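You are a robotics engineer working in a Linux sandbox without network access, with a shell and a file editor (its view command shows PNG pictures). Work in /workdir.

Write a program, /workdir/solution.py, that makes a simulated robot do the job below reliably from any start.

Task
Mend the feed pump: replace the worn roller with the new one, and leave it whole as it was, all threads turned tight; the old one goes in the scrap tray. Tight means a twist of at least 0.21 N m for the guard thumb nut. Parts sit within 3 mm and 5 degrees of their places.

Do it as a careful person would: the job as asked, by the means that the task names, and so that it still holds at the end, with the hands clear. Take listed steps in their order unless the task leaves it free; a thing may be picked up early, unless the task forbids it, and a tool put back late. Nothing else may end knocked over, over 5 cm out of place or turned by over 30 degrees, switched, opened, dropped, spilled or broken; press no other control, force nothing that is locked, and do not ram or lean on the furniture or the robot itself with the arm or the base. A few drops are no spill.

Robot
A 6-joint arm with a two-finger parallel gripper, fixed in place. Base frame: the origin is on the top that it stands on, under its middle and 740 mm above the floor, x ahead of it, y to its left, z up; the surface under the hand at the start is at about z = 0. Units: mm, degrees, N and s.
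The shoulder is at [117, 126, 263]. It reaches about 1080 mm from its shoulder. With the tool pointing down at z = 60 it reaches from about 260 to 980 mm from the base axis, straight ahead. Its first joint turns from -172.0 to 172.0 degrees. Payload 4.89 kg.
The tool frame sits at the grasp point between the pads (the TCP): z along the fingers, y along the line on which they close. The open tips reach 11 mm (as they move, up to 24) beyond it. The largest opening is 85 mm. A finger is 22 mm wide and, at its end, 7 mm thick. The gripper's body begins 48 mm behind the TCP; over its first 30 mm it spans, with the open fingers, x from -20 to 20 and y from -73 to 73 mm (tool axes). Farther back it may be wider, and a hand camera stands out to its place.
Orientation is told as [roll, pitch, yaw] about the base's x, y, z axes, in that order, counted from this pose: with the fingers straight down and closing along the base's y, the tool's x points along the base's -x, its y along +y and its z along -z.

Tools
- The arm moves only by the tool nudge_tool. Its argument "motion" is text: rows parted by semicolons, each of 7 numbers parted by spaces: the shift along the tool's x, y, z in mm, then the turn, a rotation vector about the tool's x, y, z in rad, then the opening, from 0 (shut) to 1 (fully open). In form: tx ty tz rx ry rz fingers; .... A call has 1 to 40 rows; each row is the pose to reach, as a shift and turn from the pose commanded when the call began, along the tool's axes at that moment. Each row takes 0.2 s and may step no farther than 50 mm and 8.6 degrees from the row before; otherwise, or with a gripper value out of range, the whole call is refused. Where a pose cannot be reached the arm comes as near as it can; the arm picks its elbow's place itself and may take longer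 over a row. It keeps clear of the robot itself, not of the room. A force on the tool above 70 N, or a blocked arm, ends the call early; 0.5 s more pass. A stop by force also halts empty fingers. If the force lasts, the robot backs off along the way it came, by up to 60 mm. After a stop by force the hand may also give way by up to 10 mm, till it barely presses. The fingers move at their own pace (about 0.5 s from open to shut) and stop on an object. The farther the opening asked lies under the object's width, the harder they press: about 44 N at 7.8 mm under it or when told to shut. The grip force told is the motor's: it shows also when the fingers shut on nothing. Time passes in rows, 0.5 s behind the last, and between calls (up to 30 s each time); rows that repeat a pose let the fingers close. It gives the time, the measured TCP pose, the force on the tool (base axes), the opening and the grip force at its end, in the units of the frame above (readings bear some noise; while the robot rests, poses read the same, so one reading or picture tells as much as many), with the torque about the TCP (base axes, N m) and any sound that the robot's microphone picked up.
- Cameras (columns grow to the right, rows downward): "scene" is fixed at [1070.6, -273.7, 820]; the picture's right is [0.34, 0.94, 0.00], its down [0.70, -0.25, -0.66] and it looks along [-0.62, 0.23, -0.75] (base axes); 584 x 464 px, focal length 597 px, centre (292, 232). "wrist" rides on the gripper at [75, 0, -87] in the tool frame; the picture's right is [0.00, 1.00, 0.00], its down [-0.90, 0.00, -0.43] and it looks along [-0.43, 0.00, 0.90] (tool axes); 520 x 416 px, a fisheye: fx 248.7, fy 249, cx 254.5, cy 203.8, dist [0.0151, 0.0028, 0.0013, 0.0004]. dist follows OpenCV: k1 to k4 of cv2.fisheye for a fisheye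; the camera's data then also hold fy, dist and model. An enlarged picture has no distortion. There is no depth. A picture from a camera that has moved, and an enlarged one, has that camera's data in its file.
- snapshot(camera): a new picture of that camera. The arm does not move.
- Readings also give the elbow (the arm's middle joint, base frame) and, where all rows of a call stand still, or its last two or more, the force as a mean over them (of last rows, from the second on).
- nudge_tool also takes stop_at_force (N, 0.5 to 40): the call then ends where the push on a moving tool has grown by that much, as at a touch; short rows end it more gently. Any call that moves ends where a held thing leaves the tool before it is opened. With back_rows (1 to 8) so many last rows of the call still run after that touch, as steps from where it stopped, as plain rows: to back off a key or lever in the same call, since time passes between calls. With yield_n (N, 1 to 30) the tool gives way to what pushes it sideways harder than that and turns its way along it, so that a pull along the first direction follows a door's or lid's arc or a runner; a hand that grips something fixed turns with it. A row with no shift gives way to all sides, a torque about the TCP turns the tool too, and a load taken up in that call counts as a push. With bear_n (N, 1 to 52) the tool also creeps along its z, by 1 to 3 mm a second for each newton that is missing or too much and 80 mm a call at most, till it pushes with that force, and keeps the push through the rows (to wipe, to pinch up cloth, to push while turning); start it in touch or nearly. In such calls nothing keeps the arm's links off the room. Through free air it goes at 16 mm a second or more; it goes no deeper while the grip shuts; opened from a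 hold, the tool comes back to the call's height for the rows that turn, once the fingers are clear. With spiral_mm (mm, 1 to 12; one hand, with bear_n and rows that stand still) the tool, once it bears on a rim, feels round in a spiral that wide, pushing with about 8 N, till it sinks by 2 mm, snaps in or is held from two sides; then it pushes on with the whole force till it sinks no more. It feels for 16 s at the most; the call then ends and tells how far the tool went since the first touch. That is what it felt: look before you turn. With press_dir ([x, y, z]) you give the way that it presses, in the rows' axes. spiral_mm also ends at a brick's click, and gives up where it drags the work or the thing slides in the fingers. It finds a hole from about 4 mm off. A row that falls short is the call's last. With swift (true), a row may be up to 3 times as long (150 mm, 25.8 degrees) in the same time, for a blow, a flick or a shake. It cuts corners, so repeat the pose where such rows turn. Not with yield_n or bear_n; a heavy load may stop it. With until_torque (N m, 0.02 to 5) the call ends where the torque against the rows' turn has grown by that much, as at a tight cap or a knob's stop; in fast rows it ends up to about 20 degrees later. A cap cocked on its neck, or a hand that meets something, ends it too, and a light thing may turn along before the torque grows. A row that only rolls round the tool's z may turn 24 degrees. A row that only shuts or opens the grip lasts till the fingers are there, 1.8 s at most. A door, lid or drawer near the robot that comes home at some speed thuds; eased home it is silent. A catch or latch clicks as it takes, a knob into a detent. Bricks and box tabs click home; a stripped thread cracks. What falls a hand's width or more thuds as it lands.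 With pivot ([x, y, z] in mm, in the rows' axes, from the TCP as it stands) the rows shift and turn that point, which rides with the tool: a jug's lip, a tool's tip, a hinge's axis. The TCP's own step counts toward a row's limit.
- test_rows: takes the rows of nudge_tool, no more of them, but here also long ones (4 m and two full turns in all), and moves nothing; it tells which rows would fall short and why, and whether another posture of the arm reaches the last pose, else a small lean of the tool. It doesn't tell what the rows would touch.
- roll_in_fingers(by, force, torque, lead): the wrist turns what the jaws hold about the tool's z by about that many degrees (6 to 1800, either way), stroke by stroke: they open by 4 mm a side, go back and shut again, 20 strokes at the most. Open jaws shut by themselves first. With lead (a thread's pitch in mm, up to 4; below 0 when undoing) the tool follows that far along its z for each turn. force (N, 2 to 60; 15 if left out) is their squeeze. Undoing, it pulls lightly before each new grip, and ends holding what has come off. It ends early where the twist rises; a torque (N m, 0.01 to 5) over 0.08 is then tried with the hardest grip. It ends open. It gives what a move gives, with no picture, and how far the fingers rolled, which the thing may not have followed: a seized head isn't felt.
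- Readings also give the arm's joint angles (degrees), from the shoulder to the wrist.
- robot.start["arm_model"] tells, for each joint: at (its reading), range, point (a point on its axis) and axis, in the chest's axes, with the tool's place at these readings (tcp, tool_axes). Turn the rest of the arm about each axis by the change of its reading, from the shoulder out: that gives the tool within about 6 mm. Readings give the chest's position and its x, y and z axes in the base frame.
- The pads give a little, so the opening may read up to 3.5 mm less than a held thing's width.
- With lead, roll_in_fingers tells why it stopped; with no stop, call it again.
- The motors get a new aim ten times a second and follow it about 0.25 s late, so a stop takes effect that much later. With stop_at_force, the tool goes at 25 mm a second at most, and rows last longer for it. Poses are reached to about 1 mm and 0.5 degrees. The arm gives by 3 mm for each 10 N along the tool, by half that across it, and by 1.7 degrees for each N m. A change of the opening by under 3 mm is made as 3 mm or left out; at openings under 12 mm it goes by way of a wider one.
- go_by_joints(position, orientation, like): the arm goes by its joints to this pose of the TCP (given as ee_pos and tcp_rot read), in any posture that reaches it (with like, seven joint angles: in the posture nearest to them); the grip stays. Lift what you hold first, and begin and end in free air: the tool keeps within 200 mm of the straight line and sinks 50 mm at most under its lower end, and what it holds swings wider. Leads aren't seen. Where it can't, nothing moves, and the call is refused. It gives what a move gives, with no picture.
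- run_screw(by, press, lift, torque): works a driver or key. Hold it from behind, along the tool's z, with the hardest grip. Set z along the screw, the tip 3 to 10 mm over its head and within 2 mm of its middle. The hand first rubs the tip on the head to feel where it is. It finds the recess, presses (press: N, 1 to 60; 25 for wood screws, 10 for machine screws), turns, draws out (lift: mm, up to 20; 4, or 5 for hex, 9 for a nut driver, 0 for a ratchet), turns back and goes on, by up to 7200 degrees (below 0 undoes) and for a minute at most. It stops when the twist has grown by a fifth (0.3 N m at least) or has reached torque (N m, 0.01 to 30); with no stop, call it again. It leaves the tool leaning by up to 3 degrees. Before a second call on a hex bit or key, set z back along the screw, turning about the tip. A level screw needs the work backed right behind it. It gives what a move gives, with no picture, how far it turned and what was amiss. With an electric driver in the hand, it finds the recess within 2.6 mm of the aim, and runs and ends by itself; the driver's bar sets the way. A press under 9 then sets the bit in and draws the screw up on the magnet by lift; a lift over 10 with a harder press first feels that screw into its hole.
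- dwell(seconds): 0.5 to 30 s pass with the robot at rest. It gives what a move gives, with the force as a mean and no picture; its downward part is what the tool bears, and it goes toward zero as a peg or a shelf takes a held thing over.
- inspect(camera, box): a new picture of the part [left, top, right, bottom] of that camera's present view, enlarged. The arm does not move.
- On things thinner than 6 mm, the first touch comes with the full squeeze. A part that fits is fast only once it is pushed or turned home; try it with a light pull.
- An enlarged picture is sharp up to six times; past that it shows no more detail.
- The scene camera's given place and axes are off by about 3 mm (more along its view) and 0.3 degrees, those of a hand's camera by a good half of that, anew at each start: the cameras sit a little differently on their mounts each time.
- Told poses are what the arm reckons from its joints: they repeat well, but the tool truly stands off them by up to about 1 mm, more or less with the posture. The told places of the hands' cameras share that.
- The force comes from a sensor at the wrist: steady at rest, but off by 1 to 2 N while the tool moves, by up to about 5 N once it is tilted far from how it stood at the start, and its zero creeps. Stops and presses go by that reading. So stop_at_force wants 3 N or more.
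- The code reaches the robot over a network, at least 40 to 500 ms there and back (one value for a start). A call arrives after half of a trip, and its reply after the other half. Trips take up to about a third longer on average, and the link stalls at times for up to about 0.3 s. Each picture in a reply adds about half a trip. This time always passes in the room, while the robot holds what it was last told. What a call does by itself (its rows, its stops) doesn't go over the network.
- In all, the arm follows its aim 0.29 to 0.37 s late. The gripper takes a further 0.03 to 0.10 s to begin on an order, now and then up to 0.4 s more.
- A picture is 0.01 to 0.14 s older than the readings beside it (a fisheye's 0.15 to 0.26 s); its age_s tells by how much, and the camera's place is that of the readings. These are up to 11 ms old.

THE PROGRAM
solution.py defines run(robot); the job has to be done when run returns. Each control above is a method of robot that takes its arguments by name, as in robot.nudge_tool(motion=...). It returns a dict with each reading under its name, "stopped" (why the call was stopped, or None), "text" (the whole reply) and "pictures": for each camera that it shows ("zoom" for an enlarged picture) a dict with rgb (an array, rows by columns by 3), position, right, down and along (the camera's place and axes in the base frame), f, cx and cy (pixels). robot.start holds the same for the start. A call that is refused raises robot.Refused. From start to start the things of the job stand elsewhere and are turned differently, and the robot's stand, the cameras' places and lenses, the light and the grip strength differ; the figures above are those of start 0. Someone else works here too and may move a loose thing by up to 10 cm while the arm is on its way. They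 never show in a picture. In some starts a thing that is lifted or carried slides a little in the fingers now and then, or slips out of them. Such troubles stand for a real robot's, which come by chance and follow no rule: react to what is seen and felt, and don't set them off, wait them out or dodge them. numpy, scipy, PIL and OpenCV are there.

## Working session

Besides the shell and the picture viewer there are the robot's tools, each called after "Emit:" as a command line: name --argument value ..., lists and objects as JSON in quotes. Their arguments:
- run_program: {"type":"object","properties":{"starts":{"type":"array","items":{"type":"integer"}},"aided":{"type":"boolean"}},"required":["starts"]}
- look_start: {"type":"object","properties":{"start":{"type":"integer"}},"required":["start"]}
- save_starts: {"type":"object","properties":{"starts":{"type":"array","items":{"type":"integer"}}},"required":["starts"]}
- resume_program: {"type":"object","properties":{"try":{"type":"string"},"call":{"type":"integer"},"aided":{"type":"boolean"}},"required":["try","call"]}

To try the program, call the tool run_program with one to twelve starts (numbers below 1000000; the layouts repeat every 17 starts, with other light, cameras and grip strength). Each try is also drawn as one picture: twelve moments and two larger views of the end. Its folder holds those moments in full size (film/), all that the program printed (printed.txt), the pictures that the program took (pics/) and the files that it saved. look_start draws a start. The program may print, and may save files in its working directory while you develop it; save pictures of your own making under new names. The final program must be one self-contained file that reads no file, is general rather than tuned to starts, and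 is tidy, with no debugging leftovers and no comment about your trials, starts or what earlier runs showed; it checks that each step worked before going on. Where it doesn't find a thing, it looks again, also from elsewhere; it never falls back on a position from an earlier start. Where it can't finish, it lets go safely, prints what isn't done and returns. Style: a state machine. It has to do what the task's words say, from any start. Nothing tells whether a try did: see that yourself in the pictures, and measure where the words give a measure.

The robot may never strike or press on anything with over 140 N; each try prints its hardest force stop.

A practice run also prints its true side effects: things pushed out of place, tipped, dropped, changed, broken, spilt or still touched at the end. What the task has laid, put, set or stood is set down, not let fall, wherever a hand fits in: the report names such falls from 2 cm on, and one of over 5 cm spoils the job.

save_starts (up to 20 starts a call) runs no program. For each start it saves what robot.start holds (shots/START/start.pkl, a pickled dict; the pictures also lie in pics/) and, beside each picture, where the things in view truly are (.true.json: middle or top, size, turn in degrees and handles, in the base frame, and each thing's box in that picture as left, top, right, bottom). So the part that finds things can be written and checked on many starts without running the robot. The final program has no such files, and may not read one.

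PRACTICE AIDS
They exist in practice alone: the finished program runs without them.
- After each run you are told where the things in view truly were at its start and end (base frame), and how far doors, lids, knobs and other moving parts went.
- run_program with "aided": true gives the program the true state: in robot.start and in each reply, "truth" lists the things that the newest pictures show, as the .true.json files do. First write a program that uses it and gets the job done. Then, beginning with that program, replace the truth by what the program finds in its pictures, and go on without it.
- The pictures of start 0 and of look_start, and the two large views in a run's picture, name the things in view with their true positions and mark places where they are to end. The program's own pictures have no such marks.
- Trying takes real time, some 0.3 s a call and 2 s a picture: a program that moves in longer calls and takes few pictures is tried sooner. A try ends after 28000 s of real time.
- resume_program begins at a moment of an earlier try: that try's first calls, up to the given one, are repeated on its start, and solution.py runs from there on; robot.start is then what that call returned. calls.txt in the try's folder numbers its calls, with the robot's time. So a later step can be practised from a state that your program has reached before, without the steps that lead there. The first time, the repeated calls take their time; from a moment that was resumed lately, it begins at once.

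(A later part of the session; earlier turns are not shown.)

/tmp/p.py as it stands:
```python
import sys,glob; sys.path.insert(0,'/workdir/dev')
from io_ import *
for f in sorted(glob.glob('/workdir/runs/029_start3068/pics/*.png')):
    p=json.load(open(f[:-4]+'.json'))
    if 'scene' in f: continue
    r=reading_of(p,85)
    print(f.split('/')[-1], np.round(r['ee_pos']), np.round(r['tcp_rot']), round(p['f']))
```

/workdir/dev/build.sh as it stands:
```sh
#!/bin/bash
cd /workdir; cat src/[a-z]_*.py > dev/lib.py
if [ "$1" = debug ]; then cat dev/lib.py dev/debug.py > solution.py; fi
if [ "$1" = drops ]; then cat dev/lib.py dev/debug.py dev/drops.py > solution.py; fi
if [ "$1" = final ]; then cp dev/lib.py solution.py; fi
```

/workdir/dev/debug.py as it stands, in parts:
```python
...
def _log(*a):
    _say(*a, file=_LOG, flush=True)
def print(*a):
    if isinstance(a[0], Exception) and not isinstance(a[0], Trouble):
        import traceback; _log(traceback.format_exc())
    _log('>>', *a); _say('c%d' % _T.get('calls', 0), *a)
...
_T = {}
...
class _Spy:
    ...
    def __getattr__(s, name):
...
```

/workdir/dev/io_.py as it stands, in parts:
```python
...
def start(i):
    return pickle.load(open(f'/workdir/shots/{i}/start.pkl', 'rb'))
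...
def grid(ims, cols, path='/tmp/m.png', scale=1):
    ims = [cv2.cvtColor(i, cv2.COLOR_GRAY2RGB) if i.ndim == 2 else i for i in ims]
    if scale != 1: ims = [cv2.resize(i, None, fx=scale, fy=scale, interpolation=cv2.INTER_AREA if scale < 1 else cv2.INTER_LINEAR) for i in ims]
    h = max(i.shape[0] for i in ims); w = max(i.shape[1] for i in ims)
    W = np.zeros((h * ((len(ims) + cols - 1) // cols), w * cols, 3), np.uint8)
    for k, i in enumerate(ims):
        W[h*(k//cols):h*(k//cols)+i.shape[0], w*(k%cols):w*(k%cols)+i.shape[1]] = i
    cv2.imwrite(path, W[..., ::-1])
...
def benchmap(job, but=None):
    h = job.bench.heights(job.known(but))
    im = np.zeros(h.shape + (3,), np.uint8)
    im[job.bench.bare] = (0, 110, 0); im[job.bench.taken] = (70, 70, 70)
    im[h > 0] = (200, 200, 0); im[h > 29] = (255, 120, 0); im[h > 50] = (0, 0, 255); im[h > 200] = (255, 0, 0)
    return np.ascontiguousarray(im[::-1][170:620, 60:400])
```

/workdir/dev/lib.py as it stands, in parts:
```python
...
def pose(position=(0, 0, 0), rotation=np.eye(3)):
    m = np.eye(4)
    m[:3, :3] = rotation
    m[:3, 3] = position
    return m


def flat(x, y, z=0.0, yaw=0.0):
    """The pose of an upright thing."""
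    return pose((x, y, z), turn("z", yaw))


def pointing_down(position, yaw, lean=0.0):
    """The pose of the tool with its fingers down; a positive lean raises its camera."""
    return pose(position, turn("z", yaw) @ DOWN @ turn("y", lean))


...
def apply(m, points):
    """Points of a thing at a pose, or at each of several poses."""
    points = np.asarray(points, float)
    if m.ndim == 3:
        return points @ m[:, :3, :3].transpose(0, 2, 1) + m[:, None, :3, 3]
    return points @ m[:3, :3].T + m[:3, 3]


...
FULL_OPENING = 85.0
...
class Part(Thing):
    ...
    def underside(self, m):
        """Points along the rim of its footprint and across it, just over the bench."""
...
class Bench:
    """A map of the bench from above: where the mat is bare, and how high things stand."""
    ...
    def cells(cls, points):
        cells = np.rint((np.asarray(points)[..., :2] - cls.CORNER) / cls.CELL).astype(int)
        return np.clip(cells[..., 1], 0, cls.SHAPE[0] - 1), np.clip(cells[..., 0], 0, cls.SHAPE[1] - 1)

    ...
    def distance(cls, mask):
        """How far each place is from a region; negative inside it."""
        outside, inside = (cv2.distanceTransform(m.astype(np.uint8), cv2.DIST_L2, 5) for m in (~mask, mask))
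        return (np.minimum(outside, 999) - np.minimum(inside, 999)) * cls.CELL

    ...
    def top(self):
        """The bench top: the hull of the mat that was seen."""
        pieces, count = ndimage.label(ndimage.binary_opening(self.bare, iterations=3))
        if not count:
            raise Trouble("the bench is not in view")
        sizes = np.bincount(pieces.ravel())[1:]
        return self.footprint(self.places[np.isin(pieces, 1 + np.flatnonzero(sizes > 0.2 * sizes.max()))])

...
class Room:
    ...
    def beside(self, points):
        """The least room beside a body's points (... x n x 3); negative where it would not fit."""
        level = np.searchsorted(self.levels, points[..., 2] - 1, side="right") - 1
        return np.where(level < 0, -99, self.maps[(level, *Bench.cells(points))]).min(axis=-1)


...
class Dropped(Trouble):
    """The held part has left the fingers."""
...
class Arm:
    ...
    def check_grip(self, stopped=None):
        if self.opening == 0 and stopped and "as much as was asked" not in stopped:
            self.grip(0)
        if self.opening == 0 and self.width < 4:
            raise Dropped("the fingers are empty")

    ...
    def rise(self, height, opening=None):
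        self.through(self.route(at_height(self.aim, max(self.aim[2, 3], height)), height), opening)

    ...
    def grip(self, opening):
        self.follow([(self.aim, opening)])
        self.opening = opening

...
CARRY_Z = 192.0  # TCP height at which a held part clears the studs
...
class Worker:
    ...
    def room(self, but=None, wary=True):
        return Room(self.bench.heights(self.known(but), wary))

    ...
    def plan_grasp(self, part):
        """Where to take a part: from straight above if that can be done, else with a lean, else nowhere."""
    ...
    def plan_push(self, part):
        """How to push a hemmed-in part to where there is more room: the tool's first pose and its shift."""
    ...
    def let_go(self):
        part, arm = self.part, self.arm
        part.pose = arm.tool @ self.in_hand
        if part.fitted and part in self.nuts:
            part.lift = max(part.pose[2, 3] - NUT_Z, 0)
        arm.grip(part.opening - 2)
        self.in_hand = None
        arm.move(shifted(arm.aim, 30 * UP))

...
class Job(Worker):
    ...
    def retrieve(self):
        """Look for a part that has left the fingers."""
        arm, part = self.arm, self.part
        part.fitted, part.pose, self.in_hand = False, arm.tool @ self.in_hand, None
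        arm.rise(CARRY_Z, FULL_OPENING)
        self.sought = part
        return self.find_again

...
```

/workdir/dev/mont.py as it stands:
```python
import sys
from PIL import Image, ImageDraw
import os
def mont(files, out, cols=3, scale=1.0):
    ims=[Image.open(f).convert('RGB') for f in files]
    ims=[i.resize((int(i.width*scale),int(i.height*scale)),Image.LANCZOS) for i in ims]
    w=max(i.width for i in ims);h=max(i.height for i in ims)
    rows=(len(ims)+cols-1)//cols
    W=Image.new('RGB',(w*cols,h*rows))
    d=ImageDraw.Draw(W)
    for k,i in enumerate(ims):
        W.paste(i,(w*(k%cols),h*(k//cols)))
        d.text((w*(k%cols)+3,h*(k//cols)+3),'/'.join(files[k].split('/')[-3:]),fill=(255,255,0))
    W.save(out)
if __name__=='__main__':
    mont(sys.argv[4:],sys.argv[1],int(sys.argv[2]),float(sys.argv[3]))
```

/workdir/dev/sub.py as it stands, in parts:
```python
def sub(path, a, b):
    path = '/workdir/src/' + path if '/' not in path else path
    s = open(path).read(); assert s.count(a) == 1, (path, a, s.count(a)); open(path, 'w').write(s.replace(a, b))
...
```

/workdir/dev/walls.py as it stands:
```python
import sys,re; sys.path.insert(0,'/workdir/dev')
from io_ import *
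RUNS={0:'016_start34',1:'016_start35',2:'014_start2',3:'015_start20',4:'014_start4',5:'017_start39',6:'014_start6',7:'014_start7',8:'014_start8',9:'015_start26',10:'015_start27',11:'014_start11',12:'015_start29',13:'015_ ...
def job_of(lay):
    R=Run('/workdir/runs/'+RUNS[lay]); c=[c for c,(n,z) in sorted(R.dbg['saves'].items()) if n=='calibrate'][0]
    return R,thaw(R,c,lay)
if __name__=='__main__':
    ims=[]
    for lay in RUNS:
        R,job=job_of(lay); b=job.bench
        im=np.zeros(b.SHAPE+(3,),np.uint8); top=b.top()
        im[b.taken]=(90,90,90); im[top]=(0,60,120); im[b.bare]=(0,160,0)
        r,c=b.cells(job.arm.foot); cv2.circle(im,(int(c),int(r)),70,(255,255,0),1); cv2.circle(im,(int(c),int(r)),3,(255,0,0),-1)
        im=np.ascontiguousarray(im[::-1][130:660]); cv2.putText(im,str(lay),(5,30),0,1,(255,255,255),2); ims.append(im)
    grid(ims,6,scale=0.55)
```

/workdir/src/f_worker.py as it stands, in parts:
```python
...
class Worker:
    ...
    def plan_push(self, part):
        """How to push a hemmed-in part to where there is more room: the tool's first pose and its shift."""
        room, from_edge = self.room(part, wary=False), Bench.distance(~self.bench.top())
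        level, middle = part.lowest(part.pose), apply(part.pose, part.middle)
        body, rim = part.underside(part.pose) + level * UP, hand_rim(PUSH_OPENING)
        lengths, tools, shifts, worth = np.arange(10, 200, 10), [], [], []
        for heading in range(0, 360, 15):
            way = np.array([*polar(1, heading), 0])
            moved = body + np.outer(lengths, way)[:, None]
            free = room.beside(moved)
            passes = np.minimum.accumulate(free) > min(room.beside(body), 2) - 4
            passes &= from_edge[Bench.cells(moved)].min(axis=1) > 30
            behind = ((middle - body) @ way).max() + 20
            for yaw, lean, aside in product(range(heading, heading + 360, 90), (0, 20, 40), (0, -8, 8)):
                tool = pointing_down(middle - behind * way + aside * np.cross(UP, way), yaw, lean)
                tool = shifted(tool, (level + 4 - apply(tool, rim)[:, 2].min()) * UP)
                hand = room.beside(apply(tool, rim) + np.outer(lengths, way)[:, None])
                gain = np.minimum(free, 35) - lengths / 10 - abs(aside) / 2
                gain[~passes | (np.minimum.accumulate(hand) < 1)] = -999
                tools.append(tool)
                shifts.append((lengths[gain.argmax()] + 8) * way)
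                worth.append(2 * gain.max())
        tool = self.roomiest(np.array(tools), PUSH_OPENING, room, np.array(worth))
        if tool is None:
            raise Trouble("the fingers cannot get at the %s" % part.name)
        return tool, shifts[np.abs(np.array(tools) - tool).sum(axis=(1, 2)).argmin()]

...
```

```bash
cd /workdir/dev; cat > /tmp/t3.py <<'E'
import sys,time; sys.path.insert(0,'/workdir/dev')
from walls import *
import lib as L
ims=[]
for lay,want in ((10,'thumb nut 1'),(12,'new roller'),(13,'new roller'),(16,'new roller')):
    rng=np.random.default_rng(lay); R,job=job_of(lay)
    job.arm.aim=L.pointing_down((*job.pump.pose[:2,3],200),0)
    for p in job.parts: p.fitted=False; p.pose=None
    for k in range(8):
        part=[job.spider,job.nuts[0],job.new,job.guard][k%4]; job.part=part
        while True:
            m=job.pump.pose@L.flat(rng.uniform(-190,190),rng.uniform(-170,170),0,rng.uniform(0,360))
            d=job.room(part,False).beside(part.underside(m))
            near=np.abs(L.apply(np.linalg.inv(job.pump.pose),part.underside(m))[:,:2])-(95,70)
            if d>2 and near.max(axis=1).min()<25 and job.bench.top()[L.Bench.cells(m[:3,3])]: break
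        part.pose=m
        if part.name==want and job.plan_grasp(part) is None:
            try: job.plan_push(part); ok=True
            except L.Trouble: ok=False
            print(lay,want,np.round((np.linalg.inv(job.pump.pose)@m)[:2,3]),'gap',d,'edge',L.Bench.distance(~job.bench.top())[L.Bench.cells(m[:3,3])],ok)
            if not ok: ims.append(benchmap(job))
        part.pose=None
grid(ims,4,scale=1)
E
python3 /tmp/t3.py
```

```text
10 thumb nut 1 [29. 86.] gap 3.0 edge 273.00015 False
12 new roller [-97.  86.] gap 9.0 edge 327.0 False
13 new roller [-70.  83.] gap 3.0 edge 252.0 False
16 new roller [ 9. 90.] gap 9.5907 edge 342.0 False
```

View /tmp/m.png

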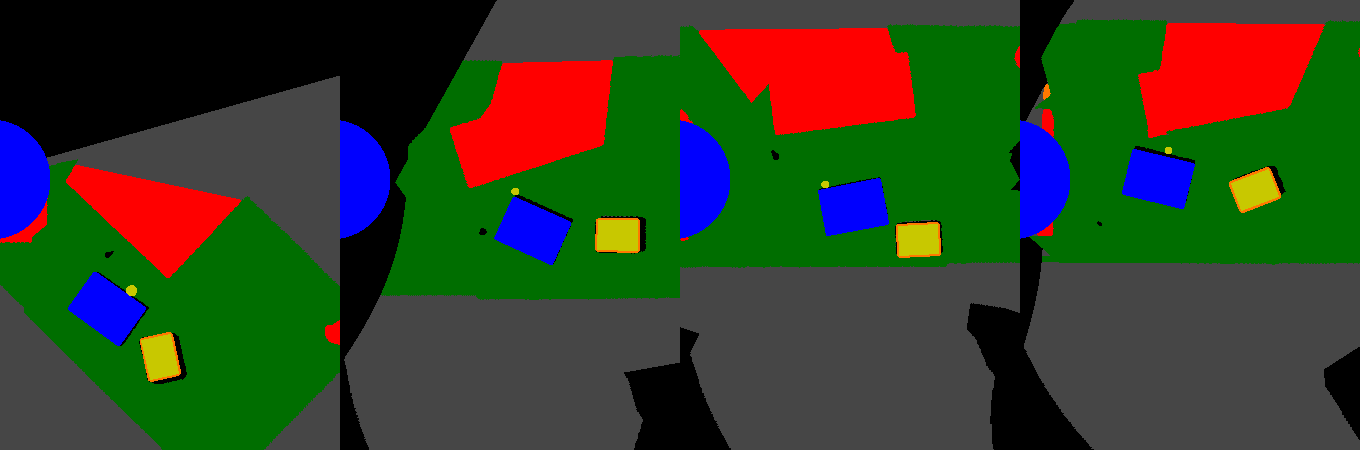

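```bash
cd /workdir; sed -i 's/(0, 20, 40), (0, -8, 8)):/(0, 20, 40), (0, -7, 7, -13, 13)):/' src/f_worker.py; grep -n "(0, -7, 7" src/f_worker.py; dev/build.sh; cd dev; sed -i 's/grid(ims,4,scale=1)/ims and grid(ims,4,scale=1)/; s/try: job.plan_push(part); ok=True/try: t=time.time(); g,s=job.plan_push(part); ok=(np.round(L.apply(np.linalg.inv(job.pump.pose),g[:3,3])),round(L.yaw_of(g)-L.yaw_of(job.pump.pose)),round(float(L.lean_of(g))),np.round(s@job.pump.pose[:3,:3]),round(time.time()-t))/' /tmp/t3.py; python3 /tmp/t3.py
```

```text
304:            for yaw, lean, aside in product(range(heading, heading + 360, 90), (0, 20, 40), (0, -7, 7, -13, 13)):
10 thumb nut 1 [29. 86.] gap 3.0 edge 273.00015 (array([-7., 96., 28.]), 96, 0, array([18.,  2.,  0.]), 1)
12 new roller [-97.  86.] gap 9.0 edge 327.0 False
13 new roller [-70.  83.] gap 3.0 edge 252.0 (array([-41.,  98.,  28.]), -86, 0, array([-78.,  -6.,   0.]), 1)
16 new roller [ 9. 90.] gap 9.5907 edge 342.0 False
```

```bash
cd /workdir; dev/build.sh final; python3 dev/lint.py; awk 'length>120' solution.py; python3 -c "import solution"; cp solution.py keep/v021.py; rm -rf keep/src021; cp -r src keep/src021; md5sum solution.py; diff keep/v020.py solution.py
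```

```text
8d47b4e66391d8217dad3a3194e4f453  solution.py
95a96,100
> def alike(poses, m):
>     """Tell which of these poses are within some 15 mm and 15 degrees of the pose m."""
>     return (np.abs(poses - m)[:, :3] < (0.25, 0.25, 0.25, 15)).all(axis=(1, 2))
> 
> 
216,225c221,233
< def hand_rim(opening):
<     """Points around the underside of the hand and its camera, in the tool frame."""
<     inner, tip = opening / 2, tip_reach(opening)
<     points = [(x, side * y, z) for side in (-1, 1) for half, y, z in (
<         (11, inner, tip), (11, inner + 8, tip), (11, inner + 8, tip - 18), (8, inner + 16, tip - 16),
<         (19, inner + 8, tip - 36), (19, inner + 19, tip - 36), (19, inner + 30, tip - 36),
<         (20, max(inner + 32, 60), -40), (20, 73, -55)) for x in (-half, 0, half)]
<     points += [(x, y, -46) for x in (-22, 22) for y in (-30, -10, 10, 30)]
<     points += [(x, y, -74) for x in (55, 85, 112) for y in (-25, 0, 25)]
<     points += [(*polar(radius, a), z) for radius, z in ((45, -75), (55, -120)) for a in range(0, 360, 30)]
---
> def hand_rim(opening, spacing=8.0):
>     """Points on the underside of the hand and its camera, in the tool frame; too close for a stud to pass between."""
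>     def ticks(low, high):
>         return np.linspace(low, high, math.ceil(abs(high - low) / spacing) + 1)
> 
>     inner, tip, link = opening / 2, tip_reach(opening), max(opening / 2 + 32, 60)
>     faces = [(-half, half, side * near, side * far, z) for side in (-1, 1) for half, near, far, z in (
>         (11, inner, inner + 8, tip), (11, inner + 8, inner + 8, tip - 18), (8, inner + 16, inner + 16, tip - 16),
>         (19, inner + 8, inner + 30, tip - 36), (20, inner + 32, link, -40), (20, link, 73, -55))]
>     faces += [(-22, 22, -30, 30, -46), (55, 112, -25, 25, -74)]
>     points = [(x, y, z) for x0, x1, y0, y1, z in faces for x in ticks(x0, x1) for y in ticks(y0, y1)]
>     points += [(*polar(radius, a), z) for radius, z in ((37, -75), (45, -75), (55, -120))
>                for a in np.arange(0, 360, min(30, math.degrees(spacing / radius)))]
569a578
>         self.blocked = []  # the tool poses on the way to which the hand met something
588c597
<         tip, rim = tip_reach(self.width), hand_rim(self.width)
---
>         tip, rim = tip_reach(self.width), hand_rim(self.width, spacing=60)
615c624
<         best, places, rim = np.full(len(holds), np.inf), holds.copy(), hand_rim(self.width)
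---
>         best, places, rim = np.full(len(holds), np.inf), holds.copy(), hand_rim(self.width, spacing=60)
1319c1328,1330
<                 grasp = self.roomiest(part.pose @ holds, part.opening, room, worth)
---
>                 tools = part.pose @ holds
>                 knocks = sum(alike(tools, tool) for tool in part.blocked)
>                 grasp = self.roomiest(tools, part.opening, room, worth - 150 * knocks)
1337c1348
<             for yaw, lean, aside in product(range(heading, heading + 360, 90), (0, 20, 40), (0, -8, 8)):
---
>             for yaw, lean, aside in product(range(heading, heading + 360, 90), (0, 20, 40), (0, -7, 7, -13, 13)):
1410a1422
>             part.blocked.append(grasp)
1412c1424
<             raise Trouble("the fingers met something on the way to the %s" % part.name)
---
>             raise Trouble("the hand met something on the way to the %s" % part.name)
```

Emit:
run_program --starts '[3068,3063,3065,3067,3069,3071]'

```text
start 3068: the program ran to its end; ended at 559 s after 281 calls; force stops 0; side effects: none; picture: runs/030_start3068/film.png
truly, at the start (base frame, mm): feed pump drive middle [608.0, -243.0, 69.0], turned -3.0 degrees; roller middle [609.0, -222.0, 73.0], turned -3.0 degrees; roller middle [589.0, -252.0, 73.0], turned -3.0 degrees; roller middle [247.0, -315.0, 13.0], turned -167.0 degrees; rotor spider middle [608.0, -238.0, 97.0], turned -3.0 degrees; rotor guard middle [608.0, -243.0, 125.0], turned -3.0 degrees; guard thumb nut middle [542.0, -239.0, 128.0], turned -3.0 degrees; guard thumb nut middle [674.0, -247.0, 128.0], turned -3.0 degrees; worn roller middle [625.0, -255.0, 73.0], turned -3.0 degrees; scrap tray inside top [877.0, -256.0, 4.0], turned -35.0 degrees
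truly, at the end (base frame, mm): feed pump drive middle [608.0, -243.0, 69.0], turned -3.0 degrees; roller middle [609.0, -222.0, 73.0], turned -4.0 degrees; roller middle [589.0, -252.0, 73.0], turned -3.0 degrees; roller middle [626.0, -254.0, 73.0], turned -126.0 degrees; rotor spider middle [608.0, -238.0, 97.0], turned -3.0 degrees; rotor guard middle [609.0, -243.0, 124.0], turned -3.0 degrees; guard thumb nut middle [542.0, -239.0, 128.0], turned 138.0 degrees; guard thumb nut middle [674.0, -247.0, 128.0], turned 64.0 degrees; worn roller middle [878.0, -257.0, 17.0], turned 2.0 degrees; scrap tray inside top [877.0, -256.0, 4.0], turned -35.0 degrees; scrap tray middle [877.0, -256.0, 15.0], turned -35.0 degrees; feed pump leaflet middle [641.0, 81.0, 133.0], turned -21.0 degrees
the worn roller sticks
the thumb nut 1 is tight: 0.44 N m
the thumb nut 2 is tight: 0.42 N m
The pump is mended.

start 3063: the program ran to its end; ended at 564 s after 277 calls; force stops 0; side effects: none; picture: runs/030_start3063/film.png
truly, at the start (base frame, mm): feed pump drive middle [410.0, -203.0, 69.0], turned -4.0 degrees; roller middle [411.0, -182.0, 73.0], turned -4.0 degrees; roller middle [391.0, -212.0, 73.0], turned -4.0 degrees; roller middle [548.0, -118.0, 13.0], turned 121.0 degrees; rotor spider middle [410.0, -197.0, 97.0], turned -4.0 degrees; rotor guard middle [410.0, -203.0, 125.0], turned -4.0 degrees; guard thumb nut middle [344.0, -198.0, 128.0], turned -4.0 degrees; guard thumb nut middle [476.0, -207.0, 128.0], turned -4.0 degrees; worn roller middle [427.0, -214.0, 73.0], turned -4.0 degrees; scrap tray inside top [754.0, -127.0, 4.0], turned -18.0 degrees
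truly, at the end (base frame, mm): feed pump drive middle [410.0, -202.0, 69.0], turned -4.0 degrees; roller middle [411.0, -181.0, 73.0], turned -4.0 degrees; roller middle [391.0, -212.0, 73.0], turned -4.0 degrees; roller middle [427.0, -214.0, 73.0], turned 78.0 degrees; rotor spider middle [410.0, -197.0, 97.0], turned -4.0 degrees; rotor guard middle [409.0, -203.0, 124.0], turned -4.0 degrees; guard thumb nut middle [344.0, -198.0, 128.0], turned 114.0 degrees; guard thumb nut middle [476.0, -207.0, 128.0], turned -26.0 degrees; worn roller middle [753.0, -128.0, 17.0], turned 20.0 degrees; scrap tray inside top [754.0, -127.0, 4.0], turned -18.0 degrees; scrap tray middle [754.0, -127.0, 15.0], turned -18.0 degrees; feed pump leaflet middle [565.0, 177.0, 133.0], turned 21.0 degrees
the thumb nut 1 is tight: 0.42 N m
the thumb nut 2 is tight: 0.44 N m
The pump is mended.

start 3065: the program ran to its end; ended at 545 s after 304 calls; force stops 0; side effects: none; picture: runs/030_start3065/film.png
truly, at the start (base frame, mm): feed pump drive middle [520.0, -151.0, 69.0], turned -48.0 degrees; roller middle [535.0, -137.0, 73.0], turned -48.0 degrees; roller middle [500.0, -144.0, 73.0], turned -48.0 degrees; roller middle [324.0, -273.0, 13.0], turned 86.0 degrees; rotor spider middle [524.0, -147.0, 97.0], turned -48.0 degrees; rotor guard middle [520.0, -151.0, 125.0], turned -48.0 degrees; guard thumb nut middle [475.0, -102.0, 128.0], turned -48.0 degrees; guard thumb nut middle [564.0, -200.0, 128.0], turned -48.0 degrees; worn roller middle [524.0, -171.0, 73.0], turned -48.0 degrees; scrap tray inside top [773.0, -50.0, 4.0], turned 19.0 degrees; feed pump leaflet middle [571.0, 193.0, 133.0], turned 4.0 degrees
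truly, at the end (base frame, mm): feed pump drive middle [519.0, -150.0, 69.0], turned -48.0 degrees; roller middle [535.0, -136.0, 73.0], turned -47.0 degrees; roller middle [499.0, -144.0, 73.0], turned -47.0 degrees; roller middle [524.0, -171.0, 73.0], turned 115.0 degrees; rotor spider middle [523.0, -147.0, 97.0], turned -48.0 degrees; rotor guard middle [519.0, -150.0, 124.0], turned -47.0 degrees; guard thumb nut middle [475.0, -102.0, 128.0], turned 46.0 degrees; guard thumb nut middle [564.0, -199.0, 128.0], turned -77.0 degrees; worn roller middle [773.0, -51.0, 17.0], turned -38.0 degrees; scrap tray inside top [773.0, -50.0, 4.0], turned 19.0 degrees; scrap tray middle [773.0, -50.0, 15.0], turned 19.0 degrees; feed pump leaflet middle [571.0, 193.0, 133.0], turned 4.0 degrees
the guard has left the fingers
the thumb nut 1 is tight: 0.52 N m
the thumb nut 2 is tight: 0.48 N m
The pump is mended.

start 3067: the program ran to its end; ended at 568 s after 283 calls; force stops 0; side effects: none; picture: runs/030_start3067/film.png
truly, at the start (base frame, mm): feed pump drive middle [588.0, -188.0, 69.0], turned 46.0 degrees; roller middle [573.0, -173.0, 73.0], turned 46.0 degrees; roller middle [583.0, -208.0, 73.0], turned 46.0 degrees; roller middle [314.0, -175.0, 13.0], turned 67.0 degrees; rotor spider middle [584.0, -184.0, 97.0], turned 46.0 degrees; rotor guard middle [588.0, -188.0, 125.0], turned 46.0 degrees; guard thumb nut middle [542.0, -235.0, 128.0], turned 46.0 degrees; guard thumb nut middle [634.0, -141.0, 128.0], turned 46.0 degrees; worn roller middle [608.0, -182.0, 73.0], turned 46.0 degrees; scrap tray inside top [847.0, -154.0, 4.0], turned 0.0 degrees
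truly, at the end (base frame, mm): feed pump drive middle [587.0, -187.0, 69.0], turned 46.0 degrees; roller middle [572.0, -173.0, 73.0], turned 46.0 degrees; roller middle [582.0, -208.0, 73.0], turned 46.0 degrees; roller middle [607.0, -182.0, 73.0], turned 97.0 degrees; rotor spider middle [583.0, -184.0, 97.0], turned 46.0 degrees; rotor guard middle [587.0, -187.0, 124.0], turned 46.0 degrees; guard thumb nut middle [541.0, -235.0, 128.0], turned 146.0 degrees; guard thumb nut middle [633.0, -140.0, 128.0], turned -84.0 degrees; worn roller middle [847.0, -154.0, 17.0], turned 58.0 degrees; scrap tray inside top [847.0, -154.0, 4.0], turned 0.0 degrees; scrap tray middle [847.0, -154.0, 15.0], turned 0.0 degrees; feed pump leaflet middle [594.0, 106.0, 133.0], turned -10.0 degrees
the guard is not where it was
the thumb nut 1 is tight: 0.42 N m
the thumb nut 2 is tight: 0.44 N m
The pump is mended.

start 3069: the program ran to its end; ended at 692 s after 343 calls; force stops 0; side effects: none; picture: runs/030_start3069/film.png
truly, at the start (base frame, mm): feed pump drive middle [484.0, -169.0, 69.0], turned 7.0 degrees; roller middle [481.0, -148.0, 73.0], turned 7.0 degrees; roller middle [467.0, -181.0, 73.0], turned 7.0 degrees; roller middle [270.0, -231.0, 13.0], turned -55.0 degrees; rotor spider middle [483.0, -163.0, 97.0], turned 7.0 degrees; rotor guard middle [484.0, -169.0, 125.0], turned 7.0 degrees; guard thumb nut middle [419.0, -177.0, 128.0], turned 7.0 degrees; guard thumb nut middle [550.0, -160.0, 128.0], turned 7.0 degrees; worn roller middle [503.0, -177.0, 73.0], turned 7.0 degrees; scrap tray inside top [729.0, -180.0, 4.0], turned -39.0 degrees; feed pump leaflet middle [465.0, 113.0, 133.0], turned 17.0 degrees; scrap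 tray middle [729.0, -180.0, 15.0], turned -39.0 degrees
truly, at the end (base frame, mm): feed pump drive middle [484.0, -168.0, 69.0], turned 7.0 degrees; roller middle [481.0, -147.0, 73.0], turned 7.0 degrees; roller middle [467.0, -181.0, 73.0], turned 7.0 degrees; roller middle [503.0, -176.0, 73.0], turned -47.0 degrees; rotor spider middle [483.0, -163.0, 97.0], turned 7.0 degrees; rotor guard middle [484.0, -169.0, 124.0], turned 7.0 degrees; guard thumb nut middle [418.0, -176.0, 128.0], turned 134.0 degrees; guard thumb nut middle [549.0, -160.0, 128.0], turned -89.0 degrees; worn roller middle [730.0, -180.0, 17.0], turned 20.0 degrees; scrap tray inside top [729.0, -180.0, 4.0], turned -39.0 degrees; scrap tray middle [729.0, -180.0, 15.0], turned -39.0 degrees; feed pump leaflet middle [469.0, 112.0, 133.0], turned 18.0 degrees
the guard has left the fingers
the thumb nut 1 is tight: 0.58 N m
the thumb nut 2 is tight: 0.53 N m
The pump is mended.

start 3071: the program ran to its end; ended at 507 s after 294 calls; force stops 0; side effects: none; picture: runs/030_start3071/film.png
truly, at the start (base frame, mm): feed pump drive middle [547.0, -63.0, 69.0], turned -50.0 degrees; roller middle [527.0, -56.0, 73.0], turned -50.0 degrees; roller middle [318.0, -130.0, 13.0], turned 69.0 degrees; rotor spider middle [551.0, -60.0, 97.0], turned -50.0 degrees; rotor guard middle [547.0, -63.0, 125.0], turned -50.0 degrees; guard thumb nut middle [505.0, -13.0, 128.0], turned -50.0 degrees; guard thumb nut middle [590.0, -114.0, 128.0], turned -50.0 degrees; worn roller middle [551.0, -84.0, 73.0], turned -50.0 degrees; scrap tray inside top [781.0, -23.0, 4.0], turned -27.0 degrees; scrap tray middle [781.0, -23.0, 15.0], turned -27.0 degrees; feed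 pump leaflet middle [582.0, 255.0, 133.0], turned 15.0 degrees
truly, at the end (base frame, mm): feed pump drive middle [547.0, -63.0, 69.0], turned -50.0 degrees; roller middle [563.0, -50.0, 73.0], turned -50.0 degrees; roller middle [527.0, -56.0, 73.0], turned -50.0 degrees; roller middle [550.0, -84.0, 73.0], turned 65.0 degrees; rotor spider middle [551.0, -60.0, 97.0], turned -50.0 degrees; rotor guard middle [547.0, -64.0, 124.0], turned -50.0 degrees; guard thumb nut middle [504.0, -13.0, 128.0], turned 26.0 degrees; guard thumb nut middle [589.0, -114.0, 128.0], turned -167.0 degrees; worn roller middle [781.0, -25.0, 17.0], turned -47.0 degrees; scrap tray inside top [781.0, -23.0, 4.0], turned -27.0 degrees; scrap tray middle [781.0, -23.0, 15.0], turned -27.0 degrees; feed pump leaflet middle [582.0, 255.0, 133.0], turned 15.0 degrees
the thumb nut 1 is tight: 0.55 N m
the thumb nut 2 is tight: 0.43 N m
The pump is mended.
```

```bash
cd /workdir; sed -i 's/029_start3068/030_start3068/' /tmp/p.py; python3 /tmp/p.py | sed -n 28,42p; sed -n 112,140p runs/030_start3068/calls.txt | tr '\n' ';'; echo;  sed -n 112,130p runs/029_start3068/calls.txt | tr '\n' ';'
```

```text
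126_wrist.png [ 643. -114.  191.] [-0. -0. 75.] 249
128_zoom.png [ 643. -115.   75.] [-0. -0. 75.] 631
135_zoom.png [ 610. -243.  191.] [-0.  0. 75.] 418
136_zoom.png [ 610. -243.  191.] [-0.  0. 75.] 430
139_zoom.png [ 628. -254.  191.] [  0.   0. -33.] 343
141_zoom.png [ 628. -255.  115.] [  0.   0. -33.] 700
152_zoom.png [ 627. -254.  191.] [  0.  -0. -33.] 343
154_zoom.png [ 627. -254.  115.] [  0.  -0. -33.] 699
162_zoom.png [ 882. -255.  191.] [  0.   0. -20.] 685
164_zoom.png [ 879. -256.   82.] [  0.   0. -20.] 458
165_zoom.png [ 879. -256.   82.] [  0.   0. -20.] 600
173_wrist.png [ 253. -316.  190.] [ -0.   0. -75.] 249
174_zoom.png [ 253. -316.  190.] [ -0.   0. -75.] 1351
176_zoom.png [ 248. -315.   55.] [  0.   0. -75.] 700
182_zoom.png [ 627. -255.  191.] [  0.   0. -33.] 343
112 249.2 s nudge_tool;113 249.5 s inspect;114 250.9 s nudge_tool;115 252.2 s nudge_tool;116 253.9 s nudge_tool;117 255.2 s nudge_tool;118 257.2 s nudge_tool;119 258.5 s nudge_tool;120 259.8 s nudge_tool;121 260.2 s test_rows;122 262.1 s nudge_tool;123 262.3 s inspect;124 264.5 s nudge_tool;125 264.7 s inspect;126 266.2 s nudge_tool;127 268.0 s nudge_tool;128 269.3 s nudge_tool;129 271.7 s nudge_tool;130 272.1 s test_rows;131 275.0 s nudge_tool;132 275.3 s inspect;133 277.1 s nudge_tool;134 277.4 s inspect;135 277.8 s inspect;136 279.4 s nudge_tool;137 281.9 s nudge_tool;138 283.6 s nudge_tool;139 284.9 s nudge_tool;140 285.2 s test_rows;
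112 245.2 s nudge_tool;113 245.5 s inspect;114 246.9 s nudge_tool;115 248.6 s nudge_tool;116 249.9 s nudge_tool;117 252.4 s nudge_tool;118 252.8 s test_rows;119 255.7 s nudge_tool;120 256.0 s inspect;121 257.8 s nudge_tool;122 258.1 s inspect;123 258.5 s inspect;124 260.1 s nudge_tool;125 262.5 s nudge_tool;126 263.8 s nudge_tool;127 265.1 s nudge_tool;128 265.5 s test_rows;129 270.2 s nudge_tool;130 270.4 s snapshot;
```

```bash
cd /workdir/runs/030_start3068/pics; python3 /workdir/dev/mont.py /tmp/m.png 3 0.9 136_zoom.png 139_zoom.png 141_zoom.png 152_zoom.png 154_zoom.png 165_zoom.png; cd /workdir; grep -h -A9 "STATE lift_off worn" runs/027_start20*/log.txt runs/026*/log.txt 2>/dev/null | head -0; for f in runs/02[4-7]_*/log.txt; do grep -v "fit#" $f | grep "stop_at_force': 15" | cut -c1-170 ; done | awk '{print}' | head -40
```

```text
    c198 t429 n6 {'stop_at_force': 15} p[499.0, -277.9, 176.1] r[-0.2, 0.2, -7.0] F[0.2, 0.2, -1.4] Tz 0.00 w14.0 j6 -40 
    c216 t453 n3 {'stop_at_force': 15} p[499.2, -278.1, 132.5] r[-0.1, -0.1, 22.7] F[1.0, -0.4, -0.8] Tz -0.01 w17.9 j6 -70 
    c237 t483 n8 {'stop_at_force': 15} p[516.6, -291.3, 136.0] r[0.0, -0.2, -37.2] F[0.7, 0.1, -0.5] Tz 0.01 w19.2 j6 -10 
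    c328 t599 n2 {'stop_at_force': 15} p[435.5, -277.0, 169.2] r[0.0, 0.2, 109.0] F[0.9, -0.7, -0.5] Tz -0.02 w27.9 j6 -162 
    c336 t608 n2 {'stop_at_force': 15} p[435.9, -276.4, 169.5] r[0.0, 0.2, 109.0] F[0.4, 0.3, -0.5] Tz -0.02 w27.9 j6 -162 
    c344 t616 n2 {'stop_at_force': 15} p[437.7, -276.1, 168.8] r[0.0, 0.2, 109.0] F[0.4, -0.2, -0.5] Tz 0.00 w27.9 j6 -162 
    c205 t509 n6 {'stop_at_force': 15} p[569.2, -152.3, 176.5] r[0.3, -0.1, 50.6] F[0.0, 0.6, -0.5] Tz -0.02 w13.9 j6 -82 
    c223 t540 n3 {'stop_at_force': 15} p[569.7, -153.4, 132.7] r[0.1, 0.1, -159.5] F[0.3, 1.0, 0.4] Tz -0.01 w18.0 j6 128 
    c245 t579 n8 {'stop_at_force': 15} p[589.0, -145.8, 135.8] r[-0.2, -0.1, -159.6] F[0.3, 1.4, 0.1] Tz -0.03 w19.0 j6 130 
    c405 t858 n2 {'stop_at_force': 15} p[530.7, -209.2, 169.2] r[0.1, -0.1, 123.4] F[0.6, 0.1, 0.5] Tz -0.03 w29.6 j6 -162 
    c205 t410 n6 {'stop_at_force': 15} p[472.0, -158.0, 176.7] r[0.0, 0.2, 7.6] F[-0.2, 0.1, -0.7] Tz -0.01 w14.0 j6 -46 
    c223 t433 n3 {'stop_at_force': 15} p[471.5, -157.5, 131.5] r[0.2, 0.2, 37.3] F[0.3, -0.3, 0.3] Tz -0.01 w17.9 j6 -76 
    c244 t459 n8 {'stop_at_force': 15} p[491.2, -165.2, 135.9] r[0.1, 0.0, -22.3] F[0.0, -1.0, -0.1] Tz 0.02 w19.1 j6 -16 
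    c215 t464 n6 {'stop_at_force': 15} p[587.6, -188.3, 176.2] r[0.0, 0.0, 45.7] F[0.2, 0.4, -1.3] Tz 0.01 w14.0 j6 -79 
    c233 t489 n3 {'stop_at_force': 15} p[588.0, -187.4, 132.3] r[0.1, -0.1, 75.5] F[0.2, 0.4, -0.9] Tz 0.02 w18.1 j6 -109 
    c255 t520 n8 {'stop_at_force': 15} p[607.4, -183.0, 136.0] r[0.0, 0.0, 15.4] F[0.4, 0.8, -1.0] Tz 0.00 w18.4 j6 -47 
    c146 t342 n6 {'stop_at_force': 15} p[569.6, -153.7, 175.9] r[-0.1, -0.1, 50.6] F[0.1, -0.1, -2.1] Tz -0.03 w13.9 j6 -82 
    c194 t436 n3 {'stop_at_force': 15} p[569.9, -152.8, 132.6] r[0.1, 0.0, 80.6] F[-0.2, -0.4, -0.3] Tz -0.04 w18.0 j6 -112 
    c229 t526 n3 {'stop_at_force': 15} p[569.9, -155.0, 132.3] r[0.0, 0.2, -6.0] F[0.0, 0.3, -0.4] Tz -0.01 w18.0 j6 -26 
    c253 t565 n8 {'stop_at_force': 15} p[589.7, -145.8, 135.7] r[-0.1, 0.2, 20.4] F[-0.2, 0.8, -0.5] Tz -0.02 w18.7 j6 -50 
    c290 t619 n8 {'stop_at_force': 15} p[588.4, -145.2, 135.9] r[-0.2, 0.1, -158.4] F[0.2, 0.4, 0.0] Tz -0.02 w20.1 j6 129 
    c193 t391 n6 {'stop_at_force': 15} p[350.3, -383.8, 173.9] r[0.3, 0.0, 147.5] F[0.3, 0.3, 0.1] Tz 0.00 w0.0 j6 144 stopped in row 6: the held thing left the tool; the
    c237 t481 n6 {'stop_at_force': 15} p[350.3, -383.9, 176.3] r[0.0, -0.1, 147.5] F[0.2, 0.1, -1.2] Tz 0.01 w14.0 j6 144 
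    c255 t511 n3 {'stop_at_force': 15} p[350.9, -383.7, 132.9] r[0.0, 0.0, -2.9] F[0.0, 0.2, -0.1] Tz 0.01 w18.0 j6 -66 
    c303 t601 n8 {'stop_at_force': 15} p[360.8, -402.8, 136.5] r[0.0, -0.1, -62.8] F[0.3, 0.0, -0.1] Tz 0.01 w19.1 j6 -6 
    c380 t710 n8 {'stop_at_force': 15} p[508.3, -505.3, 70.3] r[0.2, -14.2, 161.8] F[0.3, 0.6, 0.6] Tz 0.01 w18.4 j6 142 
    c481 t901 n3 {'stop_at_force': 15} p[351.3, -383.9, 133.2] r[0.0, 0.2, -2.9] F[-0.1, 0.3, 0.3] Tz 0.00 w18.0 j6 -66 
    c497 t923 n2 {'stop_at_force': 15} p[350.3, -384.6, 135.0] r[-0.1, -0.1, -1.3] F[0.1, 0.0, 0.3] Tz 0.00 w18.0 j6 -68 
    c561 t1040 n6 {'stop_at_force': 15} p[350.2, -383.1, 176.3] r[0.0, 0.3, 147.4] F[-0.4, -0.5, -0.5] Tz 0.02 w14.0 j6 144 
    c159 t283 n6 {'stop_at_force': 15} p[551.6, -82.5, 177.0] r[0.2, -0.2, -169.2] F[0.1, 0.6, -1.2] Tz -0.01 w14.0 j6 144 
    c204 t377 n6 {'stop_at_force': 15} p[554.1, -81.5, 172.6] r[0.2, -0.1, -111.5] F[-0.3, 0.4, -1.2] Tz -0.01 w14.0 j6 87 
    c222 t400 n3 {'stop_at_force': 15} p[551.8, -83.3, 131.9] r[-0.3, -0.1, 40.9] F[0.4, 0.4, -0.4] Tz 0.00 w18.0 j6 -66 
    c260 t452 n3 {'stop_at_force': 15} p[552.5, -82.8, 133.2] r[0.0, -0.2, 40.5] F[-0.2, 0.6, -0.6] Tz -0.01 w18.0 j6 -66 
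    c281 t478 n8 {'stop_at_force': 15} p[572.4, -90.0, 135.9] r[0.1, 0.0, -19.0] F[-0.1, 1.0, -0.4] Tz -0.01 w19.6 j6 -6 
    c319 t514 n8 {'stop_at_force': 15} p[571.2, -89.7, 135.8] r[0.0, 0.0, -17.2] F[-0.1, 0.2, -0.1] Tz -0.01 w19.2 j6 -8 
    c409 t684 n6 {'stop_at_force': 15} p[543.7, -216.3, 176.0] r[0.0, 0.0, -14.3] F[0.4, 0.9, -1.3] Tz -0.01 w13.9 j6 -24 
    c427 t708 n3 {'stop_at_force': 15} p[543.0, -216.3, 132.9] r[0.2, 0.2, 15.6] F[0.5, 1.0, -1.1] Tz -0.02 w18.0 j6 -54 
    c465 t794 n3 {'stop_at_force': 15} p[544.1, -216.9, 132.7] r[-0.1, -0.2, 14.6] F[0.2, 0.9, -0.7] Tz -0.03 w18.0 j6 -53 
    c486 t822 n8 {'stop_at_force': 15} p[559.5, -231.5, 136.4] r[0.1, -0.2, -44.2] F[0.1, 1.2, -0.5] Tz -0.02 w19.2 j6 5 
    c610 t997 n3 {'stop_at_force': 15} p[543.9, -216.8, 133.5] r[-0.1, 0.2, 15.4] F[-0.2, 0.7, -1.0] Tz 0.00 w18.0 j6 -54 
```

View /tmp/m.png

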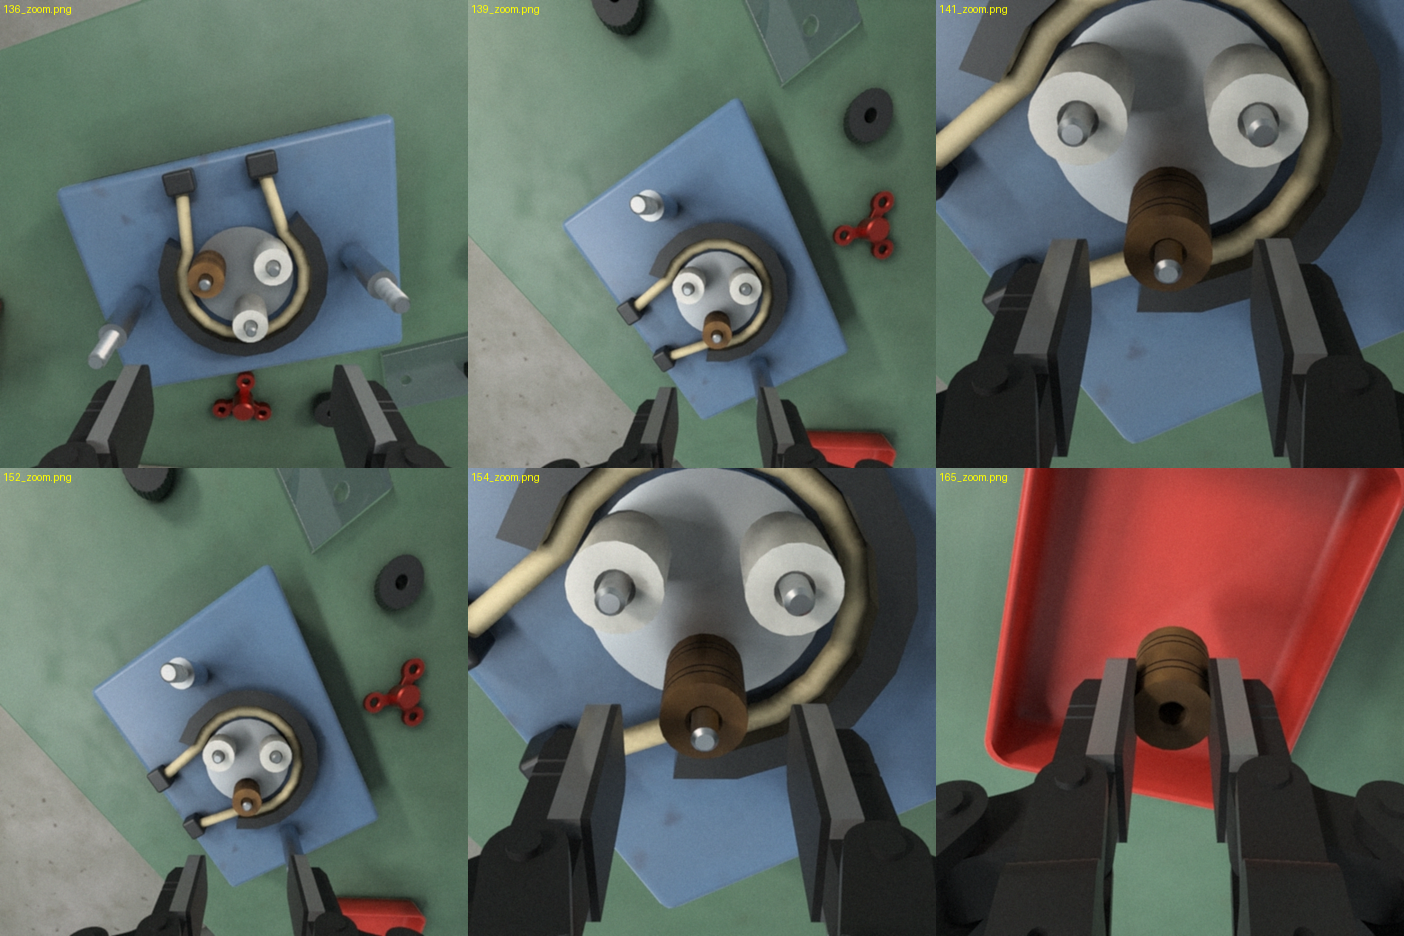

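```bash
cd /workdir; cat > solution.py <<'E'
def run(robot):
    print(robot.start["text"])
    r = robot.inspect(camera="wrist", box=[190, 160, 320, 290])
    r = robot.dwell(seconds=1)
    print(r["text"])
E
```

```text
(no output)
```

Emit:
resume_program --try "030_start3068" --call 118

```text
start 3068: the program ran to its end; ended at 259 s after 2 calls; force stops 0; side effects: hp drive is still touched; picture: runs/031_start3068/film.png
truly, at the start (base frame, mm): feed pump drive middle [608.0, -243.0, 69.0], turned -3.0 degrees; roller middle [609.0, -222.0, 73.0], turned -3.0 degrees; roller middle [589.0, -252.0, 73.0], turned -3.0 degrees; roller middle [247.0, -315.0, 13.0], turned -167.0 degrees; rotor spider middle [608.0, -238.0, 97.0], turned -3.0 degrees; rotor guard middle [608.0, -243.0, 125.0], turned -3.0 degrees; guard thumb nut middle [542.0, -239.0, 128.0], turned -3.0 degrees; guard thumb nut middle [674.0, -247.0, 128.0], turned -3.0 degrees; worn roller middle [625.0, -255.0, 73.0], turned -3.0 degrees; scrap tray inside top [877.0, -256.0, 4.0], turned -35.0 degrees
truly, at the end (base frame, mm): feed pump drive middle [608.0, -243.0, 69.0], turned -3.0 degrees; roller middle [609.0, -222.0, 73.0], turned -4.0 degrees; roller middle [589.0, -253.0, 73.0], turned -3.0 degrees; roller middle [247.0, -315.0, 13.0], turned -167.0 degrees; rotor spider middle [639.0, -111.0, 11.0], turned 39.0 degrees; rotor guard middle [438.0, -103.0, 13.0], turned 0.0 degrees; guard thumb nut middle [426.0, -199.0, 8.0], turned 22.0 degrees; guard thumb nut middle [570.0, -91.0, 8.0], turned -23.0 degrees; worn roller middle [625.0, -255.0, 73.0], turned -11.0 degrees; scrap tray inside top [877.0, -256.0, 4.0], turned -35.0 degrees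; scrap tray middle [877.0, -256.0, 15.0], turned -35.0 degrees; feed pump leaflet middle [641.0, 81.0, 133.0], turned -21.0 degrees
clock: 257.2
ee_pos: [626.0, -254.5, 112.7]
tcp_rot: [0.0, 0.2, -33.3]
contact_force: [0.9, -0.3, -2.5]
ft_torque: [0.02, -0.01, -0.02]
gripper_width: 6.1
grip_force: 43.9
joint angles: [-36.7, 31.6, 0.0, 101.9, 133.4, 90.1, -3.4]
elbow: [243.0, -126.9, 625.0]
joints allow a turn about the tool's z of: [170.0, -170.0]
chest position: [-0.0, 0.1, 262.9]
chest axes: [[1.0, 0.0, 0.0], [0.0, 1.0, 0.0], [0.0, 0.0, 1.0]]
stopped in row 6: the force on the tool changed by as much as was asked; the commanded pose now lies on the row's line, as far along as the tool got
clock: 259.3
ee_pos: [626.0, -254.5, 112.7]
tcp_rot: [-0.1, 0.2, -33.3]
contact_force: [0.7, -0.9, -1.4]
mean force: [0.7, -0.33, -1.34]
ft_torque: [0.12, -0.11, -0.03]
gripper_width: 6.1
grip_force: 44.4
joint angles: [-36.7, 31.6, 0.0, 102.0, 133.4, 90.1, -3.4]
elbow: [243.0, -126.9, 625.0]
chest position: [-0.0, 0.1, 262.9]
chest axes: [[1.0, 0.0, 0.0], [0.0, 1.0, 0.0], [0.0, 0.0, 1.0]]
```

```bash
cd /workdir; cp keep/v021.py solution.py; md5sum solution.py; ls -d runs/03*
```

```text
8d47b4e66391d8217dad3a3194e4f453  solution.py
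runs/030_start3063
runs/030_start3065
runs/030_start3067
runs/030_start3068
runs/030_start3069
runs/030_start3071
runs/031_start3068
```

```bash
cd /workdir/dev; cat > /tmp/e.py <<'E'
from sub import *
sub('e_arm.py','''        if self.opening == 0 and self.width < 4:
            raise Dropped("the fingers are empty")''','''        if self.opening == 0 and self.width < 9:
            raise Dropped("the fingers are shut on nothing, or on a bare pin")''')
sub('g_job.py','''        arm.rise(CARRY_Z, FULL_OPENING)
        self.sought = part''','''        arm.grip(part.opening - 2)
        arm.rise(CARRY_Z)
        self.sought = part''')
E
PYTHONPATH=. python3 /tmp/e.py; cat > pin.py <<'E'


# ======== slips onto the pin
_P = set()
def _pin_call(s, **k):
    job = _T.get('job')
    rows = k['motion'].split('; ')
    if job is not None and job.in_hand is not None and job.arm.opening == 0 and job.part not in _P:
        n = None
        if job.part is job.worn and k.get('stop_at_force') == 15: n = 2
        if job.part is job.new and k.get('stop_at_force') == 5 and len(rows) > 10: n = 8
        if n:
            _P.add(job.part); _log('PIN SLIP', job.part.name)
            here = rows[n].rsplit(' ', 1)[0]
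            k = dict(k, motion='; '.join(rows[:n + 1] + [here + ' 0.33'] * 4 + [here + ' 0'] * 4 + rows[n + 1:]))
    return _Spy.__getattr__(s, 'nudge_tool')(**k)
_Spy.nudge_tool = _pin_call
E
cd ..; dev/build.sh; cat dev/lib.py dev/debug.py dev/pin.py > solution.py; python3 -c "import solution"; grep -n "def overviews" -A10 src/f_worker.py | grep through
```

```text
216-                arm.through(way, FULL_OPENING if self.in_hand is None else None)
```

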